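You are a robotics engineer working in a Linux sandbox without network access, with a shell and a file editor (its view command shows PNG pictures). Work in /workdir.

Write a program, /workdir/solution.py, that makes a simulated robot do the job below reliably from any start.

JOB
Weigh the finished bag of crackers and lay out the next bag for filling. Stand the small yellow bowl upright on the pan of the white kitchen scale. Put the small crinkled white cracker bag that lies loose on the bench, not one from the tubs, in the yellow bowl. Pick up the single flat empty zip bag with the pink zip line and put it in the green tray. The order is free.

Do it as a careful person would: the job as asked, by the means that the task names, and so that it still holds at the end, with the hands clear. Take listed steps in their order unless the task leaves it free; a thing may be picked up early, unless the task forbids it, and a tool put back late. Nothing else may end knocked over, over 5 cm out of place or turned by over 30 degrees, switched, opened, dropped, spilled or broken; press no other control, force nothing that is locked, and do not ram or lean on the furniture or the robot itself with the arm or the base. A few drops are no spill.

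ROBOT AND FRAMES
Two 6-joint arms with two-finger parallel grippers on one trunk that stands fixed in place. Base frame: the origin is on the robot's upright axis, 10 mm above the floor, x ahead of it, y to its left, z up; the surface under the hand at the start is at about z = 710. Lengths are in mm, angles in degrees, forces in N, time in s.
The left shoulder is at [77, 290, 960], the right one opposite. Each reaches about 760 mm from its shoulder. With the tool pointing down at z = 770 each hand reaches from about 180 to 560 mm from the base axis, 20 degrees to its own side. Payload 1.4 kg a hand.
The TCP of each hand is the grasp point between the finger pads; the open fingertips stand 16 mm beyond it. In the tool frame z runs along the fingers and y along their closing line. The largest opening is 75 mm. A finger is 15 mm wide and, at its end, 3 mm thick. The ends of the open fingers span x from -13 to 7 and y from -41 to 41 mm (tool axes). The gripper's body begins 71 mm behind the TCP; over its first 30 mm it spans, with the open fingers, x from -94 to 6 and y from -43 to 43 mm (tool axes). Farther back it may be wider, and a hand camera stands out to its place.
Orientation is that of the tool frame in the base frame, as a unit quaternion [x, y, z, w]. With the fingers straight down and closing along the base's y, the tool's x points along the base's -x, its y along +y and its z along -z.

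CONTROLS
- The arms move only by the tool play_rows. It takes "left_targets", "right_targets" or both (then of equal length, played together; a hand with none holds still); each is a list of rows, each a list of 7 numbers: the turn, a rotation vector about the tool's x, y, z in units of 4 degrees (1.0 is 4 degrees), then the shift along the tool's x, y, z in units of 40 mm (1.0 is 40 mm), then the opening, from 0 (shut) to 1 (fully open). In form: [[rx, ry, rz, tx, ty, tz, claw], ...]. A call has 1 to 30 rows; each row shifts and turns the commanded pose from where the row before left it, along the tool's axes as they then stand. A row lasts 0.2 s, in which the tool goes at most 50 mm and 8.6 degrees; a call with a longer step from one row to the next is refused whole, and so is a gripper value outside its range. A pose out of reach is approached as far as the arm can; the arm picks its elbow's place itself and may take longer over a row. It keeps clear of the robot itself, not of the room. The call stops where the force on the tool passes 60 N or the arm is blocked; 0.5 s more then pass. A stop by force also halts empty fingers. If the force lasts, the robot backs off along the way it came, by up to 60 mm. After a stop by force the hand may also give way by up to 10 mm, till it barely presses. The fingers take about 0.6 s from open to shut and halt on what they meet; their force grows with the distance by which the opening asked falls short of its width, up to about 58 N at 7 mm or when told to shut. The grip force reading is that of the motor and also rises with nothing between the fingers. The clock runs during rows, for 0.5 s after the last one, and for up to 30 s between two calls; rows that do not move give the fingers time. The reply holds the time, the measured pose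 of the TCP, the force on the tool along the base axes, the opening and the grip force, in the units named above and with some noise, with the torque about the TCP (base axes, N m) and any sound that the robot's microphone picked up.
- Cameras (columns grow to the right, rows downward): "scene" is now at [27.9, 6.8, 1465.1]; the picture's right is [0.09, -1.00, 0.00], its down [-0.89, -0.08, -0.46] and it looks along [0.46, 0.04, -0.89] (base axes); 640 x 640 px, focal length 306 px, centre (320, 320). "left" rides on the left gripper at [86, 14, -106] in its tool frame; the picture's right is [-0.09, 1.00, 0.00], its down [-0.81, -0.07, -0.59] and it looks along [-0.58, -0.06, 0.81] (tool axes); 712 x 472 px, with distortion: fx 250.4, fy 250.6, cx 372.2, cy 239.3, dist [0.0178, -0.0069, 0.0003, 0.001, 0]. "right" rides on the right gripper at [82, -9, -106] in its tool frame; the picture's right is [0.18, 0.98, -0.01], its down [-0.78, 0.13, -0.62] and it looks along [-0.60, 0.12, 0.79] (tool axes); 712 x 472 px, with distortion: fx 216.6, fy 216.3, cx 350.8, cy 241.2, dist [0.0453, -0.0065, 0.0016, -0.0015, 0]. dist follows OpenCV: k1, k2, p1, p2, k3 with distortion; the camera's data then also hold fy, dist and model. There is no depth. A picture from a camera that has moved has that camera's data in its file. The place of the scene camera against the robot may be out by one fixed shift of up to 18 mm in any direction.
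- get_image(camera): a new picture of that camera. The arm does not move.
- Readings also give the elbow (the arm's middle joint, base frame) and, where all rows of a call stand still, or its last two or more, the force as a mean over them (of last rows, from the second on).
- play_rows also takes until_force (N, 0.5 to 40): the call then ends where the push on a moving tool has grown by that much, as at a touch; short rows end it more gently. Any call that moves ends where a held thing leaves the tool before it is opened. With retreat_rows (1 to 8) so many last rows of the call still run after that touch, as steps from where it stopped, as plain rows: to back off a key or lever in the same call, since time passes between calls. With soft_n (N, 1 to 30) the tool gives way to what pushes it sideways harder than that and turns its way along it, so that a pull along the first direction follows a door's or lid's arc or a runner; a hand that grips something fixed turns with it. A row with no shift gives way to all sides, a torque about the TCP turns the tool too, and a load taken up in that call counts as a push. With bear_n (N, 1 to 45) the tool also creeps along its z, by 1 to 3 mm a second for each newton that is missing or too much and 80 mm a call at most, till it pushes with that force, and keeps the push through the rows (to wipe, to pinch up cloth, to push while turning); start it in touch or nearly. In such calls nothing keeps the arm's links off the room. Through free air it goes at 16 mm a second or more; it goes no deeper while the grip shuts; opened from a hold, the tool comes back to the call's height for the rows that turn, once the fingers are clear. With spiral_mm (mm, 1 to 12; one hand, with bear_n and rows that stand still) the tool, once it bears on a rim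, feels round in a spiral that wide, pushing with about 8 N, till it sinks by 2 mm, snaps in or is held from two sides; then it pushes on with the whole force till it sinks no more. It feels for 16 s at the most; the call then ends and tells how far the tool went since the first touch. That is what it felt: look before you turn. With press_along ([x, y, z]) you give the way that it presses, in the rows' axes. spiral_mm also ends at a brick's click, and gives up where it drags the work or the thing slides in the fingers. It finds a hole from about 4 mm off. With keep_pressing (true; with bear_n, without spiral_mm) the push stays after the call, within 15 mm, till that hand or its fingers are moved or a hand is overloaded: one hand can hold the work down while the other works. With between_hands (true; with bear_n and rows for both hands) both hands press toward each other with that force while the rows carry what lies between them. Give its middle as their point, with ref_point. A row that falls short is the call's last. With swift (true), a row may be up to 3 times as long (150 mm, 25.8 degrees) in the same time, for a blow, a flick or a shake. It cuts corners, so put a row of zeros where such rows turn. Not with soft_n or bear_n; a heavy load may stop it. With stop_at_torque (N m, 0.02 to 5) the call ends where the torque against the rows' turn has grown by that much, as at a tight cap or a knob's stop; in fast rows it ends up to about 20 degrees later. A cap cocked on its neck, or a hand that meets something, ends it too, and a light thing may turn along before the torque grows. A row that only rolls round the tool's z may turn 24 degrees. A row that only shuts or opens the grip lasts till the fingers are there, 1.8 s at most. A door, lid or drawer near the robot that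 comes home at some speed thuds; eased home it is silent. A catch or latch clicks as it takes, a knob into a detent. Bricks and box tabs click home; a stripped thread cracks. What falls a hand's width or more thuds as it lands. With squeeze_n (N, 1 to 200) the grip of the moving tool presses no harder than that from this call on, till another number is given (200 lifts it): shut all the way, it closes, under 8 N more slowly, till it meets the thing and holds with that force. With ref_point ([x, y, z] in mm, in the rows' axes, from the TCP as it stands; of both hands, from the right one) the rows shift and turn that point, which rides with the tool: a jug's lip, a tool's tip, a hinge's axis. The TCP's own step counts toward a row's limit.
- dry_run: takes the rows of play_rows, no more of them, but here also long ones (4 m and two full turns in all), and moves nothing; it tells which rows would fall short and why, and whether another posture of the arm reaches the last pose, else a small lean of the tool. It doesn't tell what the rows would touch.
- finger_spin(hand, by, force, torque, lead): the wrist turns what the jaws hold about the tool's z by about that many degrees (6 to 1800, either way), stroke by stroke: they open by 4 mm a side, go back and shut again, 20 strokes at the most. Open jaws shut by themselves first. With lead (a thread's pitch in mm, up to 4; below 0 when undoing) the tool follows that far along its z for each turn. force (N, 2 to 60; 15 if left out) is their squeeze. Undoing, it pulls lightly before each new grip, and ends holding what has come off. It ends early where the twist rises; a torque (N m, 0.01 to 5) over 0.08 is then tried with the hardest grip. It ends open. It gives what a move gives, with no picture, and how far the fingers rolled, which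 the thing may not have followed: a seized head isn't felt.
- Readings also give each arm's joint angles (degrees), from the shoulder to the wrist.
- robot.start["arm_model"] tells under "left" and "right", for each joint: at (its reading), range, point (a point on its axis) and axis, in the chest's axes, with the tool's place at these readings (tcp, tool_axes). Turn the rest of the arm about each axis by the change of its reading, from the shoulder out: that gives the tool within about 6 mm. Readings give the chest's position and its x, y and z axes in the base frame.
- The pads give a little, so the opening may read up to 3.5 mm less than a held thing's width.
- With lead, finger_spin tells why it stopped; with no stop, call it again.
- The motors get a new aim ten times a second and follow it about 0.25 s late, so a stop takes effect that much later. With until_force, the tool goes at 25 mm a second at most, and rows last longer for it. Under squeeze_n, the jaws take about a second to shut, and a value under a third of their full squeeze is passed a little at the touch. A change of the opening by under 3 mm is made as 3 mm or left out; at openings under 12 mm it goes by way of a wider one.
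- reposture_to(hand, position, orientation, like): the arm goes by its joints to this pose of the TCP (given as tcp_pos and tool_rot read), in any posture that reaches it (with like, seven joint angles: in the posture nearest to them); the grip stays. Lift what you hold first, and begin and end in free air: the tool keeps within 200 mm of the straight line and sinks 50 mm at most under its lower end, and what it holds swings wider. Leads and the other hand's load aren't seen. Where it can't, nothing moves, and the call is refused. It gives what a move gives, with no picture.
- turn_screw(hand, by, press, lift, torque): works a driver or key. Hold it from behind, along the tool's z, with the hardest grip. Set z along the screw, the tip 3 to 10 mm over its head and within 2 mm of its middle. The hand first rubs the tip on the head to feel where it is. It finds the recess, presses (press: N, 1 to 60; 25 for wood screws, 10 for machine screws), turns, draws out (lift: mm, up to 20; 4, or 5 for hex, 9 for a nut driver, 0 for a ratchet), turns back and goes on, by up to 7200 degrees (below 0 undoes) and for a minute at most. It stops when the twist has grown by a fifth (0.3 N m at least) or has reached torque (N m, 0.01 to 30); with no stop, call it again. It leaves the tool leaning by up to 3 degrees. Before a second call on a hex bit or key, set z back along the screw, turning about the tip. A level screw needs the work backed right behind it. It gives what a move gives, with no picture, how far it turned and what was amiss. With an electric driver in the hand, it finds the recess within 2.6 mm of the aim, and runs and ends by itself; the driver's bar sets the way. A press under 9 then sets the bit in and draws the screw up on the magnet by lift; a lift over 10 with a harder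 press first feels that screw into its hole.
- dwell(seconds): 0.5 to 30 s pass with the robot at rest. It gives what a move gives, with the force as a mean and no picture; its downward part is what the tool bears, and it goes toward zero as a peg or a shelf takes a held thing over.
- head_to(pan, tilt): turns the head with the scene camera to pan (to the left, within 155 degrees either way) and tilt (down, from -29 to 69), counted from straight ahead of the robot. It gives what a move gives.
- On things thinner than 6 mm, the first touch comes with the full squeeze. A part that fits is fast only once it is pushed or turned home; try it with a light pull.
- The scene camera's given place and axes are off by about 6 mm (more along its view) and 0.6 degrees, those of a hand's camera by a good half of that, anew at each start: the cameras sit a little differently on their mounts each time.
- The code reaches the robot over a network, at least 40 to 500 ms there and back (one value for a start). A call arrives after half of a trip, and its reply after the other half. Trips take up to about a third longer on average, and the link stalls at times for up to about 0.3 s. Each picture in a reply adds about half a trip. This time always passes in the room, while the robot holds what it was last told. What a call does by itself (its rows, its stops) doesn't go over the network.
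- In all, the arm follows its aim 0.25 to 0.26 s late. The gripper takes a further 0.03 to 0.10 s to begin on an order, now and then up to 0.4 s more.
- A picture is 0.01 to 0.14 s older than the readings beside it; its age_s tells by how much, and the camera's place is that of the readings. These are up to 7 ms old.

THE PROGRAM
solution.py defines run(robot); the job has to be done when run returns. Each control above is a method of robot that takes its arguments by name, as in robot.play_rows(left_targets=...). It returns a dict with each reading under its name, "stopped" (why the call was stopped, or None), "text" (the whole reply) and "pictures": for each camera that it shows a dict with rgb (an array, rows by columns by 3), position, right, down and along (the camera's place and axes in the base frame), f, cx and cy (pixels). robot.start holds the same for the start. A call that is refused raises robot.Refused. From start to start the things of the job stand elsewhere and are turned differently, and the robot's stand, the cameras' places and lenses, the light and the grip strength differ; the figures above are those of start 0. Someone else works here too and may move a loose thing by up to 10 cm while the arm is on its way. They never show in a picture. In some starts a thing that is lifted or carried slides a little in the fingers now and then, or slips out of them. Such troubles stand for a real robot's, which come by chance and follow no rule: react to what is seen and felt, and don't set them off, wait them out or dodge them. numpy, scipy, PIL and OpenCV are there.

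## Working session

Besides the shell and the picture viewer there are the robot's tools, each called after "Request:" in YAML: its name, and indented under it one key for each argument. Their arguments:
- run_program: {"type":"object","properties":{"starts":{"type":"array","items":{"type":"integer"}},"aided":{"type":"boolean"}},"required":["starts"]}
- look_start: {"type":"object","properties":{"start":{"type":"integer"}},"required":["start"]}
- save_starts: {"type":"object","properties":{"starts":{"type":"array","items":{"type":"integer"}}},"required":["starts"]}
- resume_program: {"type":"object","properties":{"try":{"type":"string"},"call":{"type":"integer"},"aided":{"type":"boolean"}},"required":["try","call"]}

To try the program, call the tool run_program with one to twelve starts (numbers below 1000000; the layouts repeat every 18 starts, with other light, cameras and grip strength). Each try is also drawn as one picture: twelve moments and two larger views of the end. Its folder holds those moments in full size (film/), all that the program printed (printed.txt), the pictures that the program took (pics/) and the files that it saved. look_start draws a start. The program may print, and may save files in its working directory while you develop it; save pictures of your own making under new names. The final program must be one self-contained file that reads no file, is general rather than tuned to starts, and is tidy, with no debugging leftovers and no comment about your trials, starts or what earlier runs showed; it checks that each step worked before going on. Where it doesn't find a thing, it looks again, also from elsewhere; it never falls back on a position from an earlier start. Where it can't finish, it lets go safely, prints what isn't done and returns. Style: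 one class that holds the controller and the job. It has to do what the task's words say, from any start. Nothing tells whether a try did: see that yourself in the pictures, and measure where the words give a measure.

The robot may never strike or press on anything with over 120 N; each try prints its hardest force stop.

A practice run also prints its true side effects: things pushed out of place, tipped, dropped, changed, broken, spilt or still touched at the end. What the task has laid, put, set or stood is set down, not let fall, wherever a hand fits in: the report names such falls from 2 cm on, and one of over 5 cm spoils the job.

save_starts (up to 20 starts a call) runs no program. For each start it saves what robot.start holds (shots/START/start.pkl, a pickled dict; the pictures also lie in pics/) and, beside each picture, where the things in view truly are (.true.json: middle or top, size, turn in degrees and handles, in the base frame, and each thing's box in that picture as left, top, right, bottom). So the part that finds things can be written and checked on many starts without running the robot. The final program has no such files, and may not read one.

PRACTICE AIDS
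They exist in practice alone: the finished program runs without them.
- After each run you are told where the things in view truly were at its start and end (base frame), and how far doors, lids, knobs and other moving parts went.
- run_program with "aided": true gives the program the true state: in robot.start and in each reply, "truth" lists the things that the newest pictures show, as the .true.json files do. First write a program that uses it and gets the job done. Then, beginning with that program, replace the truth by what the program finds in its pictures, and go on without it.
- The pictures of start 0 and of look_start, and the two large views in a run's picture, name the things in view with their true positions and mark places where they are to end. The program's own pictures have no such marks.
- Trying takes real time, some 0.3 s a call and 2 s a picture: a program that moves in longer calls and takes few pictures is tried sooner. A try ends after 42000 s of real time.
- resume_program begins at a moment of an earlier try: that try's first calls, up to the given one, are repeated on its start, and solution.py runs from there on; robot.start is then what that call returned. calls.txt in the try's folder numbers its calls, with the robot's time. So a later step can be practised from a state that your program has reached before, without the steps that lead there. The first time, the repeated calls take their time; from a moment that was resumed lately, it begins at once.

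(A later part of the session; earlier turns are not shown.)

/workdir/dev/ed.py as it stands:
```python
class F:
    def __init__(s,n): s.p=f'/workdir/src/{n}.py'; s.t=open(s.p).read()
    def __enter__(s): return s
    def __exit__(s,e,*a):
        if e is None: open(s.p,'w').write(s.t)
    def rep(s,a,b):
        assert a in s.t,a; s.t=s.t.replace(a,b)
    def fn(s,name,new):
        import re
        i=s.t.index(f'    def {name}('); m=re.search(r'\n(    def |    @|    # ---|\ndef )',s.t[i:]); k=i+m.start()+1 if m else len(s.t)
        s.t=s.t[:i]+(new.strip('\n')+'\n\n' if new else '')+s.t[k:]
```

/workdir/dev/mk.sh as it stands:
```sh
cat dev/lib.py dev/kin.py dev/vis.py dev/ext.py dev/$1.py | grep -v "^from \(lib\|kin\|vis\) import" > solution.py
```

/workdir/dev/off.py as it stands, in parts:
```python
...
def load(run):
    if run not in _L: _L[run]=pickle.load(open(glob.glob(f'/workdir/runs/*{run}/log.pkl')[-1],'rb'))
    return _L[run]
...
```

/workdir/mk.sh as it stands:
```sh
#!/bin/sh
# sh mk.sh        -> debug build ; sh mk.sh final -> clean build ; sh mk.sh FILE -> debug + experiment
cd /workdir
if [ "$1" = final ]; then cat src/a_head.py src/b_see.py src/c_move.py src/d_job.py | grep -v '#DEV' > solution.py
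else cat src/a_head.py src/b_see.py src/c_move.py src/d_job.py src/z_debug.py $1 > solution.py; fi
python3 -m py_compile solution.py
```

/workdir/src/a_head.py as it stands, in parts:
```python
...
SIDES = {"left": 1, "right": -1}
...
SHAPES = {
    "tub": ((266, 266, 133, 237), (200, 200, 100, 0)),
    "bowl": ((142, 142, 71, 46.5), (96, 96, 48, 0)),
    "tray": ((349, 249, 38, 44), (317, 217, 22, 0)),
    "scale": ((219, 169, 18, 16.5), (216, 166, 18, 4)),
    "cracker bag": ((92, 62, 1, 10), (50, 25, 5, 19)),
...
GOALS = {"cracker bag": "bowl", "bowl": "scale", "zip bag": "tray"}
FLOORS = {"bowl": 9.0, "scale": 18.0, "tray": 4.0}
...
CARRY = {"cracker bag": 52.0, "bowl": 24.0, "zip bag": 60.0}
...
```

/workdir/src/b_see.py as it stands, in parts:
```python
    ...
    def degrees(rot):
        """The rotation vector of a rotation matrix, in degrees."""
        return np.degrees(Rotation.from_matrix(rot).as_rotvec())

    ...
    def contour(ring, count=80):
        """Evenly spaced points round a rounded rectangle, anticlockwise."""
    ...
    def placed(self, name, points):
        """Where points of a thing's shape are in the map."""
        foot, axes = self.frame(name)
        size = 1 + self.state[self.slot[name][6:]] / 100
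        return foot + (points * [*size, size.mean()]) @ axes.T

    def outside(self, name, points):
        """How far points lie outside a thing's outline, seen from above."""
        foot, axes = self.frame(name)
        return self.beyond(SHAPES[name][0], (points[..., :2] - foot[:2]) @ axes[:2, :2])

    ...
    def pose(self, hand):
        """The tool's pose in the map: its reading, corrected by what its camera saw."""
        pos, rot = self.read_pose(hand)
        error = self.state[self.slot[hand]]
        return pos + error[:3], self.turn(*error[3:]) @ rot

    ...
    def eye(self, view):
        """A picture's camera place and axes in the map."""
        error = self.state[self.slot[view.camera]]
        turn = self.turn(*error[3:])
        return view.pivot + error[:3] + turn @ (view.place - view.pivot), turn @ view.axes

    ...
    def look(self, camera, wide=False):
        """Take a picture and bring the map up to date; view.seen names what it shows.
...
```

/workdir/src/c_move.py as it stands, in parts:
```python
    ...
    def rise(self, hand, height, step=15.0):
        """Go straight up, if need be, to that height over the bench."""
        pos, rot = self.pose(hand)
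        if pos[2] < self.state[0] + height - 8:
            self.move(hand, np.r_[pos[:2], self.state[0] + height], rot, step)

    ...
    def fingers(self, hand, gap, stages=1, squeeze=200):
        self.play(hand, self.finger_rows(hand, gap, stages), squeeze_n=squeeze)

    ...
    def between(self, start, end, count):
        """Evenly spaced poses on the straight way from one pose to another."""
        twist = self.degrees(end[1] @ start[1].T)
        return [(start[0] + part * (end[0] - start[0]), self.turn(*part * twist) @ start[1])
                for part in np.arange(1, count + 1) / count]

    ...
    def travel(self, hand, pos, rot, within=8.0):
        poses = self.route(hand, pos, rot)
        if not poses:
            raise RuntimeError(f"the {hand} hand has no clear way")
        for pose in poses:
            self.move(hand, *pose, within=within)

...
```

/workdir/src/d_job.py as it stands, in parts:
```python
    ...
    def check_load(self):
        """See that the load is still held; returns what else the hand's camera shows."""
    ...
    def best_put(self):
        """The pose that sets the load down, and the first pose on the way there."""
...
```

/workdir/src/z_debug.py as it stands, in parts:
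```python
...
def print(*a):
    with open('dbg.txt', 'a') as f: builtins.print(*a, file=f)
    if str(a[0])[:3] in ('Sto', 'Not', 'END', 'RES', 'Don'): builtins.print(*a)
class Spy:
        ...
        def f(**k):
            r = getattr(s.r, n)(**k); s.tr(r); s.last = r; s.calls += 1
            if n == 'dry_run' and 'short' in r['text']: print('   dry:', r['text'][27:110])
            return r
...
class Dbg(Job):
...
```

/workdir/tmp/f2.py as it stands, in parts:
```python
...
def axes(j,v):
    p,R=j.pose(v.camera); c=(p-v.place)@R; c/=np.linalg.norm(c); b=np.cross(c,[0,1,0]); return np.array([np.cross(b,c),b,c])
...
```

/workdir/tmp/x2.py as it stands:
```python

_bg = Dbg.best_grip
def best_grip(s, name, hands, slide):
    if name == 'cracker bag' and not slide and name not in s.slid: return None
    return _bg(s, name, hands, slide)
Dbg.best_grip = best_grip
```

```bash
cd /workdir && python3 - <<'E'
import sys; sys.path.insert(0,'dev')
from ed import F
with F('b_see') as f: f.rep("swing.T @ swing + 4 * np.eye(6)","swing.T @ swing + 2 * np.eye(6)")
with F('d_job') as f:
    f.rep('''        self.rise(hand, grip.offset[2] + 28, step=8)
        self.check_load()
''','''        self.rise(hand, grip.offset[2] + 28, step=8)
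''')
    f.rep("Grip a thing, lift it a little and see that it came along.","Grip a thing and lift it a little.")
    f.fn('carry','''
    def carry_height(self):
        """How high over the bench the hand must be for its load to clear the goal's edge."""
        name, hang = self.load.name, self.load.offset[2]
        if name == "bowl":  # it may have sagged in the fingers
            foot = self.placed(name, self.contour(SHAPES[name][1]))
            hang = self.pose(self.load.hand)[0][2] - foot[:, 2].min()
        return self.state[self.slot[GOALS[name]][2]] + FLOORS[GOALS[name]] + CARRY[name] + hang

    def carry(self):
        """Take the load low over the bench to its goal, checking both on the way."""
        name, hand = self.load.name, self.load.hand
        stood_aside = False
        for _ in range(12):
            seen = self.look("scene").seen + self.check_load()
            self.rise(hand, self.carry_height(), step=10)
            pos, rot, toward = self.best_put()
            here = self.pose(hand)
            left = max(np.linalg.norm(pos[:2] - here[0][:2]), 2 * np.linalg.norm(self.degrees(rot @ here[1].T)))
            if left > 14:
                stop, turned = self.between(here, toward, 1 + int(left / 130))[0]
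                self.move(hand, np.r_[stop[:2], max(stop[2], toward[0][2])], turned, step=20, within=6)
            elif GOALS[name] in seen or stood_aside:
                return pos, rot
            else:
                self.travel(hand, here[0] + [-30, 110 * SIDES[hand], 0], here[1])
                stood_aside = True
                if GOALS[name] not in self.look("scene", wide=True).seen:
                    break
        raise RuntimeError(f"the {GOALS[name]} is not where it was")
''')
E
cat > tmp/x3.py <<'E'

# inject slips: the fingers open once per thing part of the way to the goal
_mv = Dbg.move
done = set()
def move(s, hand, pos, rot, *a, **k):
    if s.load and k.get('step') == 20 and s.load.name not in done:
        n = s.load.name; rng = np.random.default_rng(int(abs(s.robot.start['left_tcp_pos'][0] * 10)) + len(n))
        lim = rng.uniform(-25, 25)
        for p, R in s.between(s.pose(hand), (pos, rot), 20):
            foot = p - R @ s.load.axes.T @ s.load.offset
            if s.outside(GOALS[n], foot) < lim:
                _mv(s, hand, p, R, *a, **k); g = s.gap[hand]; s.fingers(hand, 75); s.fingers(hand, 75); s.fingers(hand, g); done.add(n)
                print('RES slip', n, round(float(s.outside(GOALS[n], foot)))); raise RuntimeError('injected slip')
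    return _mv(s, hand, pos, rot, *a, **k)
Dbg.move = move
E
sh mk.sh tmp/x3.py
```

```text
(no output)
```

Request:
run_program:
  starts: [47,45,36,37]
  aided: true

```text
start 47: the program crashed; ended at 67 s after 44 calls; force stops 0; side effects: none; picture: runs/027_start47/film.png
truly, at the start (base frame, mm): small yellow bowl middle [313.0, 162.0, 742.0], turned 155.0 degrees; kitchen scale pan top [472.0, 290.0, 737.0], turned 56.0 degrees; fresh cracker bag middle [432.0, -1.0, 728.0], turned 55.0 degrees; weighing bowl top [313.0, 162.0, 723.0], turned 155.0 degrees; empty zip bag middle [521.0, -95.0, 719.0], its own corners [[486.0, -140.0, 719.0], [548.0, -145.0, 719.0], [556.0, -54.0, 719.0], [494.0, -49.0, 719.0]], 100% lying open; green tray top [655.0, -267.0, 723.0], turned -42.0 degrees; mixed cracker bag middle [595.0, 166.0, 884.0], turned -118.0 degrees; mixed cracker bag middle [589.0, 90.0, 871.0], turned -82.0 degrees; kitchen scale middle [487.0, 280.0, 728.0], turned 56.0 degrees; mixed cracker bag middle [623.0, 109.0, 916.0], turned 113.0 degrees; mixed cracker bag middle [595.0, 148.0, 819.0], turned -125.0 degrees; hanging edge of the table cloth middle [503.0, -246.0, 661.0], its own corners [[338.0, -103.0, 499.0], [677.0, -401.0, 673.0], [677.0, -401.0, 699.0], [328.0, -92.0, 699.0]], 37% lying open; mixed cracker bag middle [630.0, 38.0, 899.0], turned 19.0 degrees; mixed cracker bag middle [643.0, 134.0, 907.0], turned -132.0 degrees; mixed cracker bag middle [597.0, 77.0, 821.0], turned -65.0 degrees; mixed cracker bag middle [641.0, 20.0, 859.0], turned 156.0 degrees
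truly, at the end (base frame, mm): small yellow bowl middle [274.0, 72.0, 742.0], turned 153.0 degrees; fresh cracker bag middle [319.0, 80.0, 767.0]; weighing bowl top [274.0, 72.0, 723.0], turned 153.0 degrees; empty zip bag middle [521.0, -95.0, 719.0], its own corners [[486.0, -140.0, 719.0], [548.0, -145.0, 719.0], [556.0, -54.0, 719.0], [494.0, -49.0, 719.0]], 100% lying open; green tray top [655.0, -267.0, 723.0], turned -42.0 degrees; mixed cracker bag middle [597.0, 77.0, 821.0], turned -65.0 degrees; mixed cracker bag middle [589.0, 90.0, 871.0], turned -82.0 degrees; mixed cracker bag middle [617.0, 48.0, 767.0], turned -44.0 degrees; mixed cracker bag middle [605.0, 108.0, 753.0], turned 19.0 degrees; mixed cracker bag middle [595.0, 148.0, 819.0], turned -125.0 degrees; mixed cracker bag middle [630.0, 38.0, 899.0], turned 19.0 degrees; mixed cracker bag middle [641.0, 20.0, 859.0], turned 156.0 degrees; mixed cracker bag middle [595.0, 166.0, 884.0], turned -118.0 degrees; mixed cracker bag middle [653.0, 93.0, 794.0], turned 180.0 degrees; mixed cracker bag middle [660.0, 64.0, 833.0], turned 41.0 degrees; mixed cracker bag middle [623.0, 109.0, 916.0], turned 113.0 degrees
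truly, parts that move: kitchen scale tare button slides from 0 (shut) to 2 (open) mm: -0 at the start, -0 to -0 on the way, -0 at the end
RES slip cracker bag -23
Stopped a step: injected slip
END time 66.7 calls 44
Traceback (most recent call last):
  File "solution.py", line 1196, in run
    try: j.work()
         ~~~~~~^^
  File "solution.py", line 1124, in work
    self.attempt(self.let_go)
    ~~~~~~~~~~~~^^^^^^^^^^^^^
  File "solution.py", line 1072, in attempt
    step(*args, **options)
    ~~~~^^^^^^^^^^^^^^^^^^
  File "solution.py", line 1064, in let_go
    self.attempt(self.move, grip.hand, pos - drop * UP, rot, step=8, within=5, rounds=2)
    ~~~~~~~~~~~~^^^^^^^^^^^^^^^^^^^^^^^^^^^^^^^^^^^^^^^^^^^^^^^^^^^^^^^^^^^^^^^^^^^^^^^^
TypeError: Job.attempt() got multiple values for argument 'step'

start 45: the program crashed; ended at 42 s after 33 calls; force stops 0; side effects: none; picture: runs/027_start45/film.png
truly, at the start (base frame, mm): small yellow bowl middle [311.0, 49.0, 741.0], turned 39.0 degrees; kitchen scale pan top [541.0, 233.0, 735.0], turned 34.0 degrees; fresh cracker bag middle [414.0, -70.0, 727.0], turned 169.0 degrees; weighing bowl top [311.0, 49.0, 721.0], turned 39.0 degrees; empty zip bag middle [522.0, -141.0, 718.0], its own corners [[482.0, -182.0, 718.0], [543.0, -194.0, 718.0], [561.0, -103.0, 718.0], [500.0, -91.0, 718.0]], 100% lying open; green tray top [661.0, -330.0, 721.0], turned -36.0 degrees; mixed cracker bag middle [628.0, 110.0, 883.0], turned -125.0 degrees; mixed cracker bag middle [612.0, 35.0, 870.0], turned -89.0 degrees; kitchen scale middle [551.0, 219.0, 726.0], turned 34.0 degrees; mixed cracker bag middle [626.0, 93.0, 818.0], turned -132.0 degrees; mixed cracker bag middle [648.0, 50.0, 915.0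], turned 105.0 degrees; mixed cracker bag middle [646.0, -21.0, 897.0], turned 12.0 degrees; mixed cracker bag middle [672.0, 72.0, 905.0], turned -139.0 degrees; mixed cracker bag middle [654.0, -40.0, 858.0], turned 149.0 degrees; hanging edge of the table cloth middle [483.0, -286.0, 660.0], its own corners [[338.0, -123.0, 498.0], [636.0, -462.0, 672.0], [636.0, -462.0, 697.0], [330.0, -110.0, 697.0]], 37% lying open; mixed cracker bag middle [691.0, 140.0, 906.0], turned -159.0 degrees
truly, at the end (base frame, mm): small yellow bowl middle [311.0, 49.0, 741.0], turned 39.0 degrees; kitchen scale pan top [541.0, 233.0, 735.0], turned 34.0 degrees; fresh cracker bag middle [379.0, -16.0, 746.0]; weighing bowl top [311.0, 49.0, 721.0], turned 39.0 degrees; empty zip bag middle [522.0, -141.0, 718.0], its own corners [[482.0, -182.0, 718.0], [543.0, -194.0, 718.0], [561.0, -103.0, 718.0], [500.0, -91.0, 718.0]], 100% lying open; green tray top [661.0, -330.0, 721.0], turned -36.0 degrees; mixed cracker bag middle [619.0, 22.0, 820.0], turned -73.0 degrees; mixed cracker bag middle [612.0, 35.0, 870.0], turned -89.0 degrees; mixed cracker bag middle [635.0, -10.0, 766.0], turned -51.0 degrees; hanging edge of the table cloth middle [483.0, -286.0, 660.0], its own corners [[338.0, -123.0, 498.0], [636.0, -462.0, 672.0], [636.0, -462.0, 697.0], [330.0, -110.0, 697.0]], 37% lying open; mixed cracker bag middle [630.0, 52.0, 751.0], turned 12.0 degrees; mixed cracker bag middle [654.0, -40.0, 858.0], turned 149.0 degrees; mixed cracker bag middle [646.0, -21.0, 897.0], turned 12.0 degrees; mixed cracker bag middle [626.0, 93.0, 818.0], turned -132.0 degrees; mixed cracker bag middle [680.0, 0.0, 832.0], turned 33.0 degrees; mixed cracker bag middle [628.0, 110.0, 883.0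], turned -125.0 degrees
RES slip cracker bag 7
Stopped a step: injected slip
END time 42.1 calls 33
Traceback (most recent call last):
  File "solution.py", line 1196, in run
    try: j.work()
         ~~~~~~^^
  File "solution.py", line 1124, in work
    self.attempt(self.let_go)
    ~~~~~~~~~~~~^^^^^^^^^^^^^
  File "solution.py", line 1072, in attempt
    step(*args, **options)
    ~~~~^^^^^^^^^^^^^^^^^^
  File "solution.py", line 1064, in let_go
    self.attempt(self.move, grip.hand, pos - drop * UP, rot, step=8, within=5, rounds=2)
    ~~~~~~~~~~~~^^^^^^^^^^^^^^^^^^^^^^^^^^^^^^^^^^^^^^^^^^^^^^^^^^^^^^^^^^^^^^^^^^^^^^^^
TypeError: Job.attempt() got multiple values for argument 'step'

start 36: the program crashed; ended at 49 s after 35 calls; force stops 0; side effects: none; picture: runs/027_start36/film.png
truly, at the start (base frame, mm): small yellow bowl middle [313.0, 155.0, 734.0], turned 42.0 degrees; kitchen scale pan top [439.0, 282.0, 728.0], turned 49.0 degrees; fresh cracker bag middle [383.0, -12.0, 720.0], turned -104.0 degrees; weighing bowl top [313.0, 155.0, 714.0], turned 42.0 degrees; empty zip bag middle [473.0, -99.0, 711.0], its own corners [[437.0, -142.0, 711.0], [499.0, -149.0, 711.0], [509.0, -58.0, 711.0], [448.0, -51.0, 711.0]], 100% lying open; green tray top [599.0, -285.0, 714.0], turned 136.0 degrees; mixed cracker bag middle [560.0, 160.0, 876.0], turned -121.0 degrees; kitchen scale middle [452.0, 270.0, 719.0], turned 49.0 degrees; mixed cracker bag middle [550.0, 84.0, 863.0], turned -85.0 degrees; mixed cracker bag middle [559.0, 142.0, 811.0], turned -128.0 degrees; mixed cracker bag middle [585.0, 101.0, 908.0], turned 110.0 degrees; mixed cracker bag middle [606.0, 125.0, 898.0], turned -135.0 degrees; mixed cracker bag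 middle [606.0, 166.0, 850.0], turned -123.0 degrees; mixed cracker bag middle [620.0, 195.0, 899.0], turned -154.0 degrees; mixed cracker bag middle [610.0, 195.0, 841.0], turned -167.0 degrees; mixed cracker bag middle [557.0, 71.0, 813.0], turned -68.0 degrees
truly, at the end (base frame, mm): small yellow bowl middle [313.0, 155.0, 734.0], turned 42.0 degrees; kitchen scale pan top [439.0, 282.0, 728.0], turned 49.0 degrees; fresh cracker bag middle [346.0, 61.0, 738.0]; weighing bowl top [313.0, 155.0, 714.0], turned 42.0 degrees; empty zip bag middle [473.0, -99.0, 711.0], its own corners [[437.0, -142.0, 711.0], [499.0, -149.0, 711.0], [509.0, -58.0, 711.0], [448.0, -51.0, 711.0]], 100% lying open; green tray top [599.0, -285.0, 714.0], turned 136.0 degrees; mixed cracker bag middle [557.0, 71.0, 813.0], turned -68.0 degrees; mixed cracker bag middle [550.0, 84.0, 863.0], turned -85.0 degrees; mixed cracker bag middle [576.0, 41.0, 759.0], turned -47.0 degrees; mixed cracker bag middle [567.0, 102.0, 744.0], turned 16.0 degrees; mixed cracker bag middle [559.0, 142.0, 811.0], turned -128.0 degrees; mixed cracker bag middle [588.0, 31.0, 890.0], turned 16.0 degrees; mixed cracker bag middle [598.0, 12.0, 851.0], turned 154.0 degrees; mixed cracker bag middle [560.0, 160.0, 876.0], turned -121.0 degrees; mixed cracker bag middle [614.0, 84.0, 785.0], turned 177.0 degrees; mixed cracker bag middle [620.0, 55.0, 825.0], turned 38.0 degrees
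truly, parts that move: kitchen scale tare button slides from 0 (shut) to 2 (open) mm: -0 at the start, -0 to -0 on the way, -0 at the end
RES slip cracker bag 14
Stopped a step: injected slip
END time 48.8 calls 35
Traceback (most recent call last):
  File "solution.py", line 1196, in run
    try: j.work()
         ~~~~~~^^
  File "solution.py", line 1124, in work
    self.attempt(self.let_go)
    ~~~~~~~~~~~~^^^^^^^^^^^^^
  File "solution.py", line 1072, in attempt
    step(*args, **options)
    ~~~~^^^^^^^^^^^^^^^^^^
  File "solution.py", line 1064, in let_go
    self.attempt(self.move, grip.hand, pos - drop * UP, rot, step=8, within=5, rounds=2)
    ~~~~~~~~~~~~^^^^^^^^^^^^^^^^^^^^^^^^^^^^^^^^^^^^^^^^^^^^^^^^^^^^^^^^^^^^^^^^^^^^^^^^
TypeError: Job.attempt() got multiple values for argument 'step'

start 37: the program crashed; ended at 62 s after 40 calls; force stops 0; side effects: filled bag is still touched; picture: runs/027_start37/film.png
truly, at the start (base frame, mm): small yellow bowl middle [333.0, 134.0, 745.0], turned -81.0 degrees; kitchen scale pan top [484.0, 245.0, 739.0], turned 38.0 degrees; fresh cracker bag middle [426.0, -34.0, 731.0], turned 12.0 degrees; weighing bowl top [333.0, 134.0, 725.0], turned -81.0 degrees; empty zip bag middle [471.0, -140.0, 722.0], its own corners [[431.0, -180.0, 722.0], [491.0, -193.0, 722.0], [510.0, -103.0, 722.0], [450.0, -90.0, 722.0]], 100% lying open; green tray top [583.0, -327.0, 725.0], turned -48.0 degrees; mixed cracker bag middle [576.0, 110.0, 887.0], turned -125.0 degrees; mixed cracker bag middle [561.0, 35.0, 874.0], turned -89.0 degrees; mixed cracker bag middle [574.0, 93.0, 822.0], turned -132.0 degrees; mixed cracker bag middle [597.0, 50.0, 919.0], turned 106.0 degrees; kitchen scale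 middle [495.0, 231.0, 730.0], turned 38.0 degrees; mixed cracker bag middle [620.0, 72.0, 910.0], turned -139.0 degrees; mixed cracker bag middle [568.0, 22.0, 824.0], turned -72.0 degrees; mixed cracker bag middle [595.0, -21.0, 902.0], turned 12.0 degrees; mixed cracker bag middle [622.0, 113.0, 861.0], turned -127.0 degrees; mixed cracker bag middle [628.0, 142.0, 853.0], turned -171.0 degrees
truly, at the end (base frame, mm): small yellow bowl middle [333.0, 134.0, 745.0], turned -81.0 degrees; fresh cracker bag middle [410.0, -4.0, 766.0]; weighing bowl top [333.0, 134.0, 725.0], turned -81.0 degrees; empty zip bag middle [471.0, -140.0, 722.0], its own corners [[431.0, -180.0, 722.0], [491.0, -193.0, 722.0], [510.0, -103.0, 722.0], [450.0, -90.0, 722.0]], 100% lying open; green tray top [583.0, -327.0, 725.0], turned -48.0 degrees; mixed cracker bag middle [568.0, 22.0, 824.0], turned -72.0 degrees; mixed cracker bag middle [561.0, 35.0, 874.0], turned -89.0 degrees; mixed cracker bag middle [584.0, -10.0, 770.0], turned -51.0 degrees; mixed cracker bag middle [579.0, 52.0, 755.0], turned 12.0 degrees; mixed cracker bag middle [574.0, 93.0, 822.0], turned -132.0 degrees; mixed cracker bag middle [595.0, -21.0, 902.0], turned 12.0 degrees; mixed cracker bag middle [576.0, 110.0, 887.0], turned -125.0 degrees; mixed cracker bag middle [604.0, -40.0, 862.0], turned 149.0 degrees; mixed cracker bag middle [625.0, 30.0, 796.0], turned 173.0 degrees; mixed cracker bag middle [629.0, 1.0, 836.0], turned 34.0 degrees; mixed cracker bag middle [602.0, 122.0, 771.0], turned -145.0 degrees
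RES slip cracker bag -7
Stopped a step: injected slip
END time 62.2 calls 40
Traceback (most recent call last):
  File "solution.py", line 1196, in run
    try: j.work()
         ~~~~~~^^
  File "solution.py", line 1124, in work
    self.attempt(self.let_go)
    ~~~~~~~~~~~~^^^^^^^^^^^^^
  File "solution.py", line 1072, in attempt
    step(*args, **options)
    ~~~~^^^^^^^^^^^^^^^^^^
  File "solution.py", line 1064, in let_go
    self.attempt(self.move, grip.hand, pos - drop * UP, rot, step=8, within=5, rounds=2)
    ~~~~~~~~~~~~^^^^^^^^^^^^^^^^^^^^^^^^^^^^^^^^^^^^^^^^^^^^^^^^^^^^^^^^^^^^^^^^^^^^^^^^
TypeError: Job.attempt() got multiple values for argument 'step'
```

```bash
cd /workdir && cat mk.sh && wc -l src/*.py && cat src/a_head.py && cat src/d_job.py
```

```text
#!/bin/sh
# sh mk.sh        -> debug build ; sh mk.sh final -> clean build ; sh mk.sh FILE -> debug + experiment
cd /workdir
if [ "$1" = final ]; then cat src/a_head.py src/b_see.py src/c_move.py src/d_job.py | grep -v '#DEV' > solution.py
else cat src/a_head.py src/b_see.py src/c_move.py src/d_job.py src/z_debug.py $1 > solution.py; fi
python3 -m py_compile solution.py
   84 src/a_head.py
  509 src/b_see.py
  300 src/c_move.py
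  241 src/d_job.py
   64 src/z_debug.py
 1198 total
"""Weigh the finished bag of crackers and lay out the next zip bag.

The cameras keep a small map: the bench height, the pose and size of each thing, and the
error with which each camera's place is read. Every move is planned in that map, and the
job is a loop that looks at what is still undone and does the next step.
"""
from itertools import product
from types import SimpleNamespace

import cv2
import numpy as np
from scipy.ndimage import map_coordinates
from scipy.spatial.transform import Rotation

SIDES = {"left": 1, "right": -1}
UP = np.array([0.0, 0.0, 1.0])
PLATE = np.array([(42, 0, 895), (113, 405, 8)])  # middle and half size of the trunk's shoulder plate
BOTH_REACH = np.array([400.0, 0.0])  # the middle of the room that both hands reach
FULL_GAP = 75.0
FINGERTIP = 16.0
# A finger's outline as its camera sees it: tool z, the x of its back, its thickness.
FINGER = np.array([(-50, -50, 20.3), (-36, -41, 14.6), (-18, -29.5, 6.5), (2, -16, 2.6), (12, -9, 0.7)])

# A thing is the solid between two level rounded rectangles (length along its x, length
# along its y, corner radius, height). The first is the outline by which it is found.
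SHAPES = {
    "tub": ((266, 266, 133, 237), (200, 200, 100, 0)),
    "bowl": ((142, 142, 71, 46.5), (96, 96, 48, 0)),
    "tray": ((349, 249, 38, 44), (317, 217, 22, 0)),
    "scale": ((219, 169, 18, 16.5), (216, 166, 18, 4)),
    "cracker bag": ((92, 62, 1, 10), (50, 25, 5, 19)),
    "zip bag": ((92, 62, 1, 1), (90, 60, 1, 0)),
}
BAGS = ("cracker bag", "zip bag")
GOALS = {"cracker bag": "bowl", "bowl": "scale", "zip bag": "tray"}
FLOORS = {"bowl": 9.0, "scale": 18.0, "tray": 4.0}
PAN_OFFSET = 18.0

# The opening with which a thing is approached, and the one at which it is let go.
TAKE_GAP = {"cracker bag": 75.0, "bowl": 32.0, "zip bag": 28.0}
DROP_GAP = {"cracker bag": 64.0, "bowl": 32.0, "zip bag": 50.0}
# The room that the hand must keep from a thing, and the room that it would like.
ROOM = {"trunk": (3, 25), "bench": (18, 40), "tub": (12, 45), "tray": (4, 22), "scale": (2, 8),
        "bowl": (-15, 10), "cracker bag": (-20, 3)}

# The part of the bench that is searched, as a grid seen from above.
CELL = 3.0
GRID = np.stack(np.mgrid[120:930:CELL, -660:560:CELL], axis=-1)
LOOKOUTS = (("right", 390, -150, 10), ("left", 370, 230, -10), ("right", 420, -320, -10))  # x, y, yaw
MOST_TRIES = 8
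HOVER, CLOSE, SLIDE = 85.0, 28.0, 85.0
CARRY = {"cracker bag": 52.0, "bowl": 24.0, "zip bag": 60.0}
CRACKER_GAP = 44.0
LEAST_HOLD = 0.4  # shut fingers read less than this when they are empty
LEAST_SCORE = 0.27
BLOOM = 0.35  # pixels by which a bright thing's edge spreads


class Job:
    def __init__(self, robot):
        self.robot = robot
        self.reading = robot.start
        self.gap = {hand: FULL_GAP for hand in SIDES}
        self.mount = {hand: np.zeros(3) for hand in SIDES}
        self.load = None
        self.slid = set()
        self.tried = []
        self.known = set()
        self.handled = set()
        self.first_place = {}
        self.last_view = {}
        self.rough = {**dict.fromkeys(SHAPES, 0.3), "tub": 10.0, "tray": 3.0, "cracker bag": 0.7}
        self.slot = {"bench": np.arange(1)}
        for name in ("scene", *SIDES, *SHAPES):
            used = sum(map(len, self.slot.values()))
            self.slot[name] = used + np.arange(8 if name in SHAPES else 6)
        self.state = np.zeros(sum(map(len, self.slot.values())))
        self.cov = np.eye(len(self.state))
        self.assume("bench", [715], [15])
        self.assume("scene", np.zeros(6), [10, 10, 10, 0.6, 0.6, 0.6])
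        for name in SHAPES:
            size = self.slot[name][6:]
            self.cov[np.ix_(size, size)] = 1.5 ** 2 + 0.5 ** 2 * np.eye(2)

    # --------------------------------------------------------------- the steps

    def approach(self, name):
        """Bring an open hand to just over a thing, following it if it has been moved."""
        grip = self.plan(name, SIDES)
        self.tried.append(grip)
        hand, heights = grip.hand, [HOVER, CLOSE]
        for _ in range(8):
            self.gap[hand] = grip.gap
            pos, rot = self.grip_pose(grip)
            self.travel(hand, pos - heights[0] * rot[:, 2], rot, within=heights[0] / 8)
            if name not in self.look(hand).seen:
                raise RuntimeError(f"the {name} is not where it was")
            new_pos, new_rot = self.grip_pose(grip)
            if self.cramped(grip):
                self.rise(hand, HOVER + FINGERTIP)
                grip, heights = self.plan(name, [hand]), [HOVER, CLOSE]
            elif np.linalg.norm(new_pos - pos) > 14 or np.linalg.norm(self.degrees(new_rot @ rot.T)) > 8:
                self.rise(hand, HOVER + FINGERTIP)
                heights = [HOVER, CLOSE]
            elif heights.pop(0) == CLOSE:
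                return grip
        raise RuntimeError(f"the {name} does not keep still")

    def slide(self, grip):
        """Draw a bag into the open under the fingertips."""
        pos, rot = self.grip_pose(grip)
        way = self.way_out(grip.name)
        self.move(grip.hand, pos + 5 * UP, rot, step=8, within=2)
        self.press(grip.hand, 6 if grip.name in self.slid else 3, pos + way, rot, grip.gap)
        self.slid.add(grip.name)
        self.state[self.slot[grip.name][:2]] += way[:2]

    def pinch(self, grip):
        """Pinch up a fold of the zip bag.

        If only one fingertip bears on the film, it pushes the bag away under the other one;
        that one is then tilted down for the next try.
        """
        hand = grip.hand
        for force in (7, 9, 11, 11):
            pos, rot = self.grip_pose(grip)
            self.move(hand, pos + 5 * UP, rot, step=8, within=1.5, rounds=4)
            self.press(hand, force, pos, rot, 0)
            if self.reading[f"{hand}_finger_gap"] > LEAST_HOLD:
                return
            if grip.name in self.look(hand).seen:
                pushed = (self.grip_pose(grip)[0] - self.pose(hand)[0]) @ rot[:, 1]
                grip.axes = grip.axes @ self.turn(x=np.clip(pushed / 5, -2.5, 2.5))
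            self.rise(hand, CLOSE + FINGERTIP, step=8)
            self.fingers(hand, grip.gap)
            if grip.name not in self.look(hand).seen or self.cramped(grip):
                break
        raise RuntimeError(f"the {grip.name} could not be pinched")

    def take(self, grip):
        """Grip a thing and lift it a little."""
        name, hand = grip.name, grip.hand
        if name == "zip bag":
            self.pinch(grip)
        else:
            self.move(hand, *self.grip_pose(grip), step=8, within=2, rounds=4)
        self.handled.add(name)
        self.load, grip.home = grip, self.frame(name)[0]
        if name == "cracker bag":
            self.fingers(hand, CRACKER_GAP, stages=3)
        elif name == "bowl":
            self.fingers(hand, 0, squeeze=25)
        if name in BAGS:
            self.cov[self.slot[name][6:], self.slot[name][6:]] += 10 ** 2
            self.rough[name] = 3.0
        self.rise(hand, grip.offset[2] + 28, step=8)

    def in_fingers(self, view):
        """Whether the load is held well. The cracker bag is too soft to feel, so it is seen."""
        if self.load.name != "cracker bag":
            return self.reading[f"{self.load.hand}_finger_gap"] > LEAST_HOLD
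        pos, rot = self.pose(self.load.hand)
        patch = np.array(list(product(range(-25, 1, 5), range(-15, 16, 5), [8])))
        pixels = self.project(view, pos + patch @ rot.T).T[::-1]
        return map_coordinates(view.white.view(np.uint8), pixels, order=0).mean() > 0.4

    def check_load(self):
        """See that the load is still held; returns what else the hand's camera shows."""
        view = self.look(self.load.hand)
        if not self.in_fingers(view):
            raise RuntimeError(f"the {self.load.name} is not held")
        if self.holds("bowl"):
            self.follow_bowl(view)
        return view.seen

    def best_put(self):
        """The pose that sets the load down, and the first pose on the way there."""
        grip = self.load
        cost, pos, rots = self.puts(grip, self.pose(grip.hand)[1], self.endings(grip.name))
        for k in np.argsort(cost)[:min(12, np.isfinite(cost).sum())]:
            poses = self.route(grip.hand, pos[k] + CARRY[grip.name] * UP, rots[k], then=[(pos[k], rots[k])])
            if poses:
                return pos[k], rots[k], poses[0]
        raise RuntimeError(f"there is no clear way to the {GOALS[grip.name]}")

    def carry_height(self):
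        """How high over the bench the hand must be for its load to clear the goal's edge."""
        name, hang = self.load.name, self.load.offset[2]
        if name == "bowl":  # it may have sagged in the fingers
            foot = self.placed(name, self.contour(SHAPES[name][1]))
            hang = self.pose(self.load.hand)[0][2] - foot[:, 2].min()
        return self.state[self.slot[GOALS[name]][2]] + FLOORS[GOALS[name]] + CARRY[name] + hang

    def carry(self):
        """Take the load low over the bench to its goal, checking both on the way."""
        name, hand = self.load.name, self.load.hand
        stood_aside = False
        for _ in range(12):
            seen = self.look("scene").seen + self.check_load()
            self.rise(hand, self.carry_height(), step=10)
            pos, rot, toward = self.best_put()
            here = self.pose(hand)
            left = max(np.linalg.norm(pos[:2] - here[0][:2]), 2 * np.linalg.norm(self.degrees(rot @ here[1].T)))
            if left > 14:
                stop, turned = self.between(here, toward, 1 + int(left / 130))[0]
                self.move(hand, np.r_[stop[:2], max(stop[2], toward[0][2])], turned, step=20, within=6)
            elif GOALS[name] in seen or stood_aside:
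                return pos, rot
            else:
                self.travel(hand, here[0] + [-30, 110 * SIDES[hand], 0], here[1])
                stood_aside = True
                if GOALS[name] not in self.look("scene", wide=True).seen:
                    break
        raise RuntimeError(f"the {GOALS[name]} is not where it was")

    def put(self, pos, rot):
        """Lower the load till it rests, and let it go."""
        name, hand = self.load.name, self.load.hand
        self.move(hand, pos + CARRY[name] / 2 * UP, rot, step=10, within=5, rounds=3)
        self.move(hand, pos, rot, step=6, within=4, rounds=2)
        if name == "zip bag" and self.off_bench(pos) < 35:
            self.press(hand, 5, pos, rot, DROP_GAP[name])  # the opening fingers smooth the fold out again
        self.release()

    def release(self):
        """Open the fingers and draw them out; from a flat bag they go straight up, not to drag it."""
        name, hand = self.load.name, self.load.hand
        self.carry_along()
        foot = self.frame(name)[0]
        self.assume(name, [*foot[:2], self.rest_height(name, foot), 0, 0], [15, 15, 1, 1, 1])
        self.load = None
        self.fingers(hand, DROP_GAP[name], stages=4)
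        pos, rot = self.pose(hand)
        self.move(hand, pos + 45 * (UP if name == "zip bag" else -rot[:, 2]), rot, step=8, within=12)

    def carry_back(self):
        """Take the load to the first free place on the way it came."""
        foot = self.held_frame()[0]
        pos, rot = self.pose(self.load.hand)
        for place in np.linspace(foot, self.load.home, 12):
            if all(self.outside(other, place) > 65 for other in self.known - {self.load.name}):
                break
        self.move(self.load.hand, pos + (place - foot) * [1, 1, 0], rot, step=15)

    def let_go(self):
        """Set down what a hand may still hold, and open it."""
        grip = self.load
        held = self.in_fingers(self.look(grip.hand))
        if held or grip.name == "cracker bag":
            self.attempt(self.carry_back)
            foot = self.held_frame()[0]
            pos, rot = self.pose(grip.hand)
            # A bag that has slipped may hang at the fingertips or lie under them.
            drop = foot[2] - self.state[0] - self.rest_height(grip.name, foot) - (2 if held else 22)
            self.attempt(self.move, grip.hand, pos - drop * UP, rot, step=8, within=5, rounds=2)
        self.release()

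    # ----------------------------------------------------------------- the job

    def attempt(self, step, *args, **options):
        """Do a step as far as it goes."""
        try:
            step(*args, **options)
        except (RuntimeError, self.robot.Refused) as trouble:
            print(f"Stopped a step: {trouble}")

    def prepare(self):
        """Face the bench, park the hands and find how their cameras sit."""
        self.reading = self.robot.head_to(pan=0, tilt=64)
        for hand in SIDES:
            first = self.picture(hand)
            self.attempt(self.park, hand)
            self.calibrate(hand, [first, self.picture(hand)])

    def survey(self):
        """Look over the bench, also with the hands if the head misses a thing; returns what was seen."""
        seen = set(self.look("scene", wide=True).seen)
        for hand, x, y, yaw in LOOKOUTS:
            if len(seen) < len(SHAPES):
                self.gap[hand] = FULL_GAP
                self.attempt(self.travel, hand, np.array([x, y, self.state[0] + 250]), self.tool(yaw), within=30)
                seen.update(self.look(hand, wide=True).seen)
                self.attempt(self.park, hand)
        return seen

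    def deliver(self, name):
        """Bring a thing to its goal, or first to where it can be gripped."""
        grip = self.approach(name)
        if grip.slide:
            self.slide(grip)
        else:
            self.take(grip)
            self.put(*self.carry())

    def in_place(self, name):
        foot = self.frame(name)[0]
        if name == "bowl":
            return np.linalg.norm(foot[:2] - self.pan()[:2]) < 22
        return self.outside(GOALS[name], foot) < -40

    def work(self):
        self.prepare()
        tries = dict.fromkeys(GOALS, 0)
        while True:
            seen = self.survey()
            sighted = [name for name in GOALS if {name, GOALS[name]} <= seen]
            ready = [name for name in sighted if not self.in_place(name) and tries[name] < MOST_TRIES]
            if not ready:
                break
            # Two tries each, in turn. The zip bag has more room once the others are gone.
            name = min(ready, key=lambda other: tries[other] // 2 + (other == "zip bag"))
            tries[name] += 1
            self.attempt(self.deliver, name)
            if self.load:
                self.attempt(self.let_go)
            for hand in SIDES:
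                self.attempt(self.park, hand)
        for name, goal in GOALS.items():
            if name not in sighted or not self.in_place(name):
                print(f"Not done: the {name} is not seen at the {goal}.")



def run(robot):
    Job(robot).work()
```

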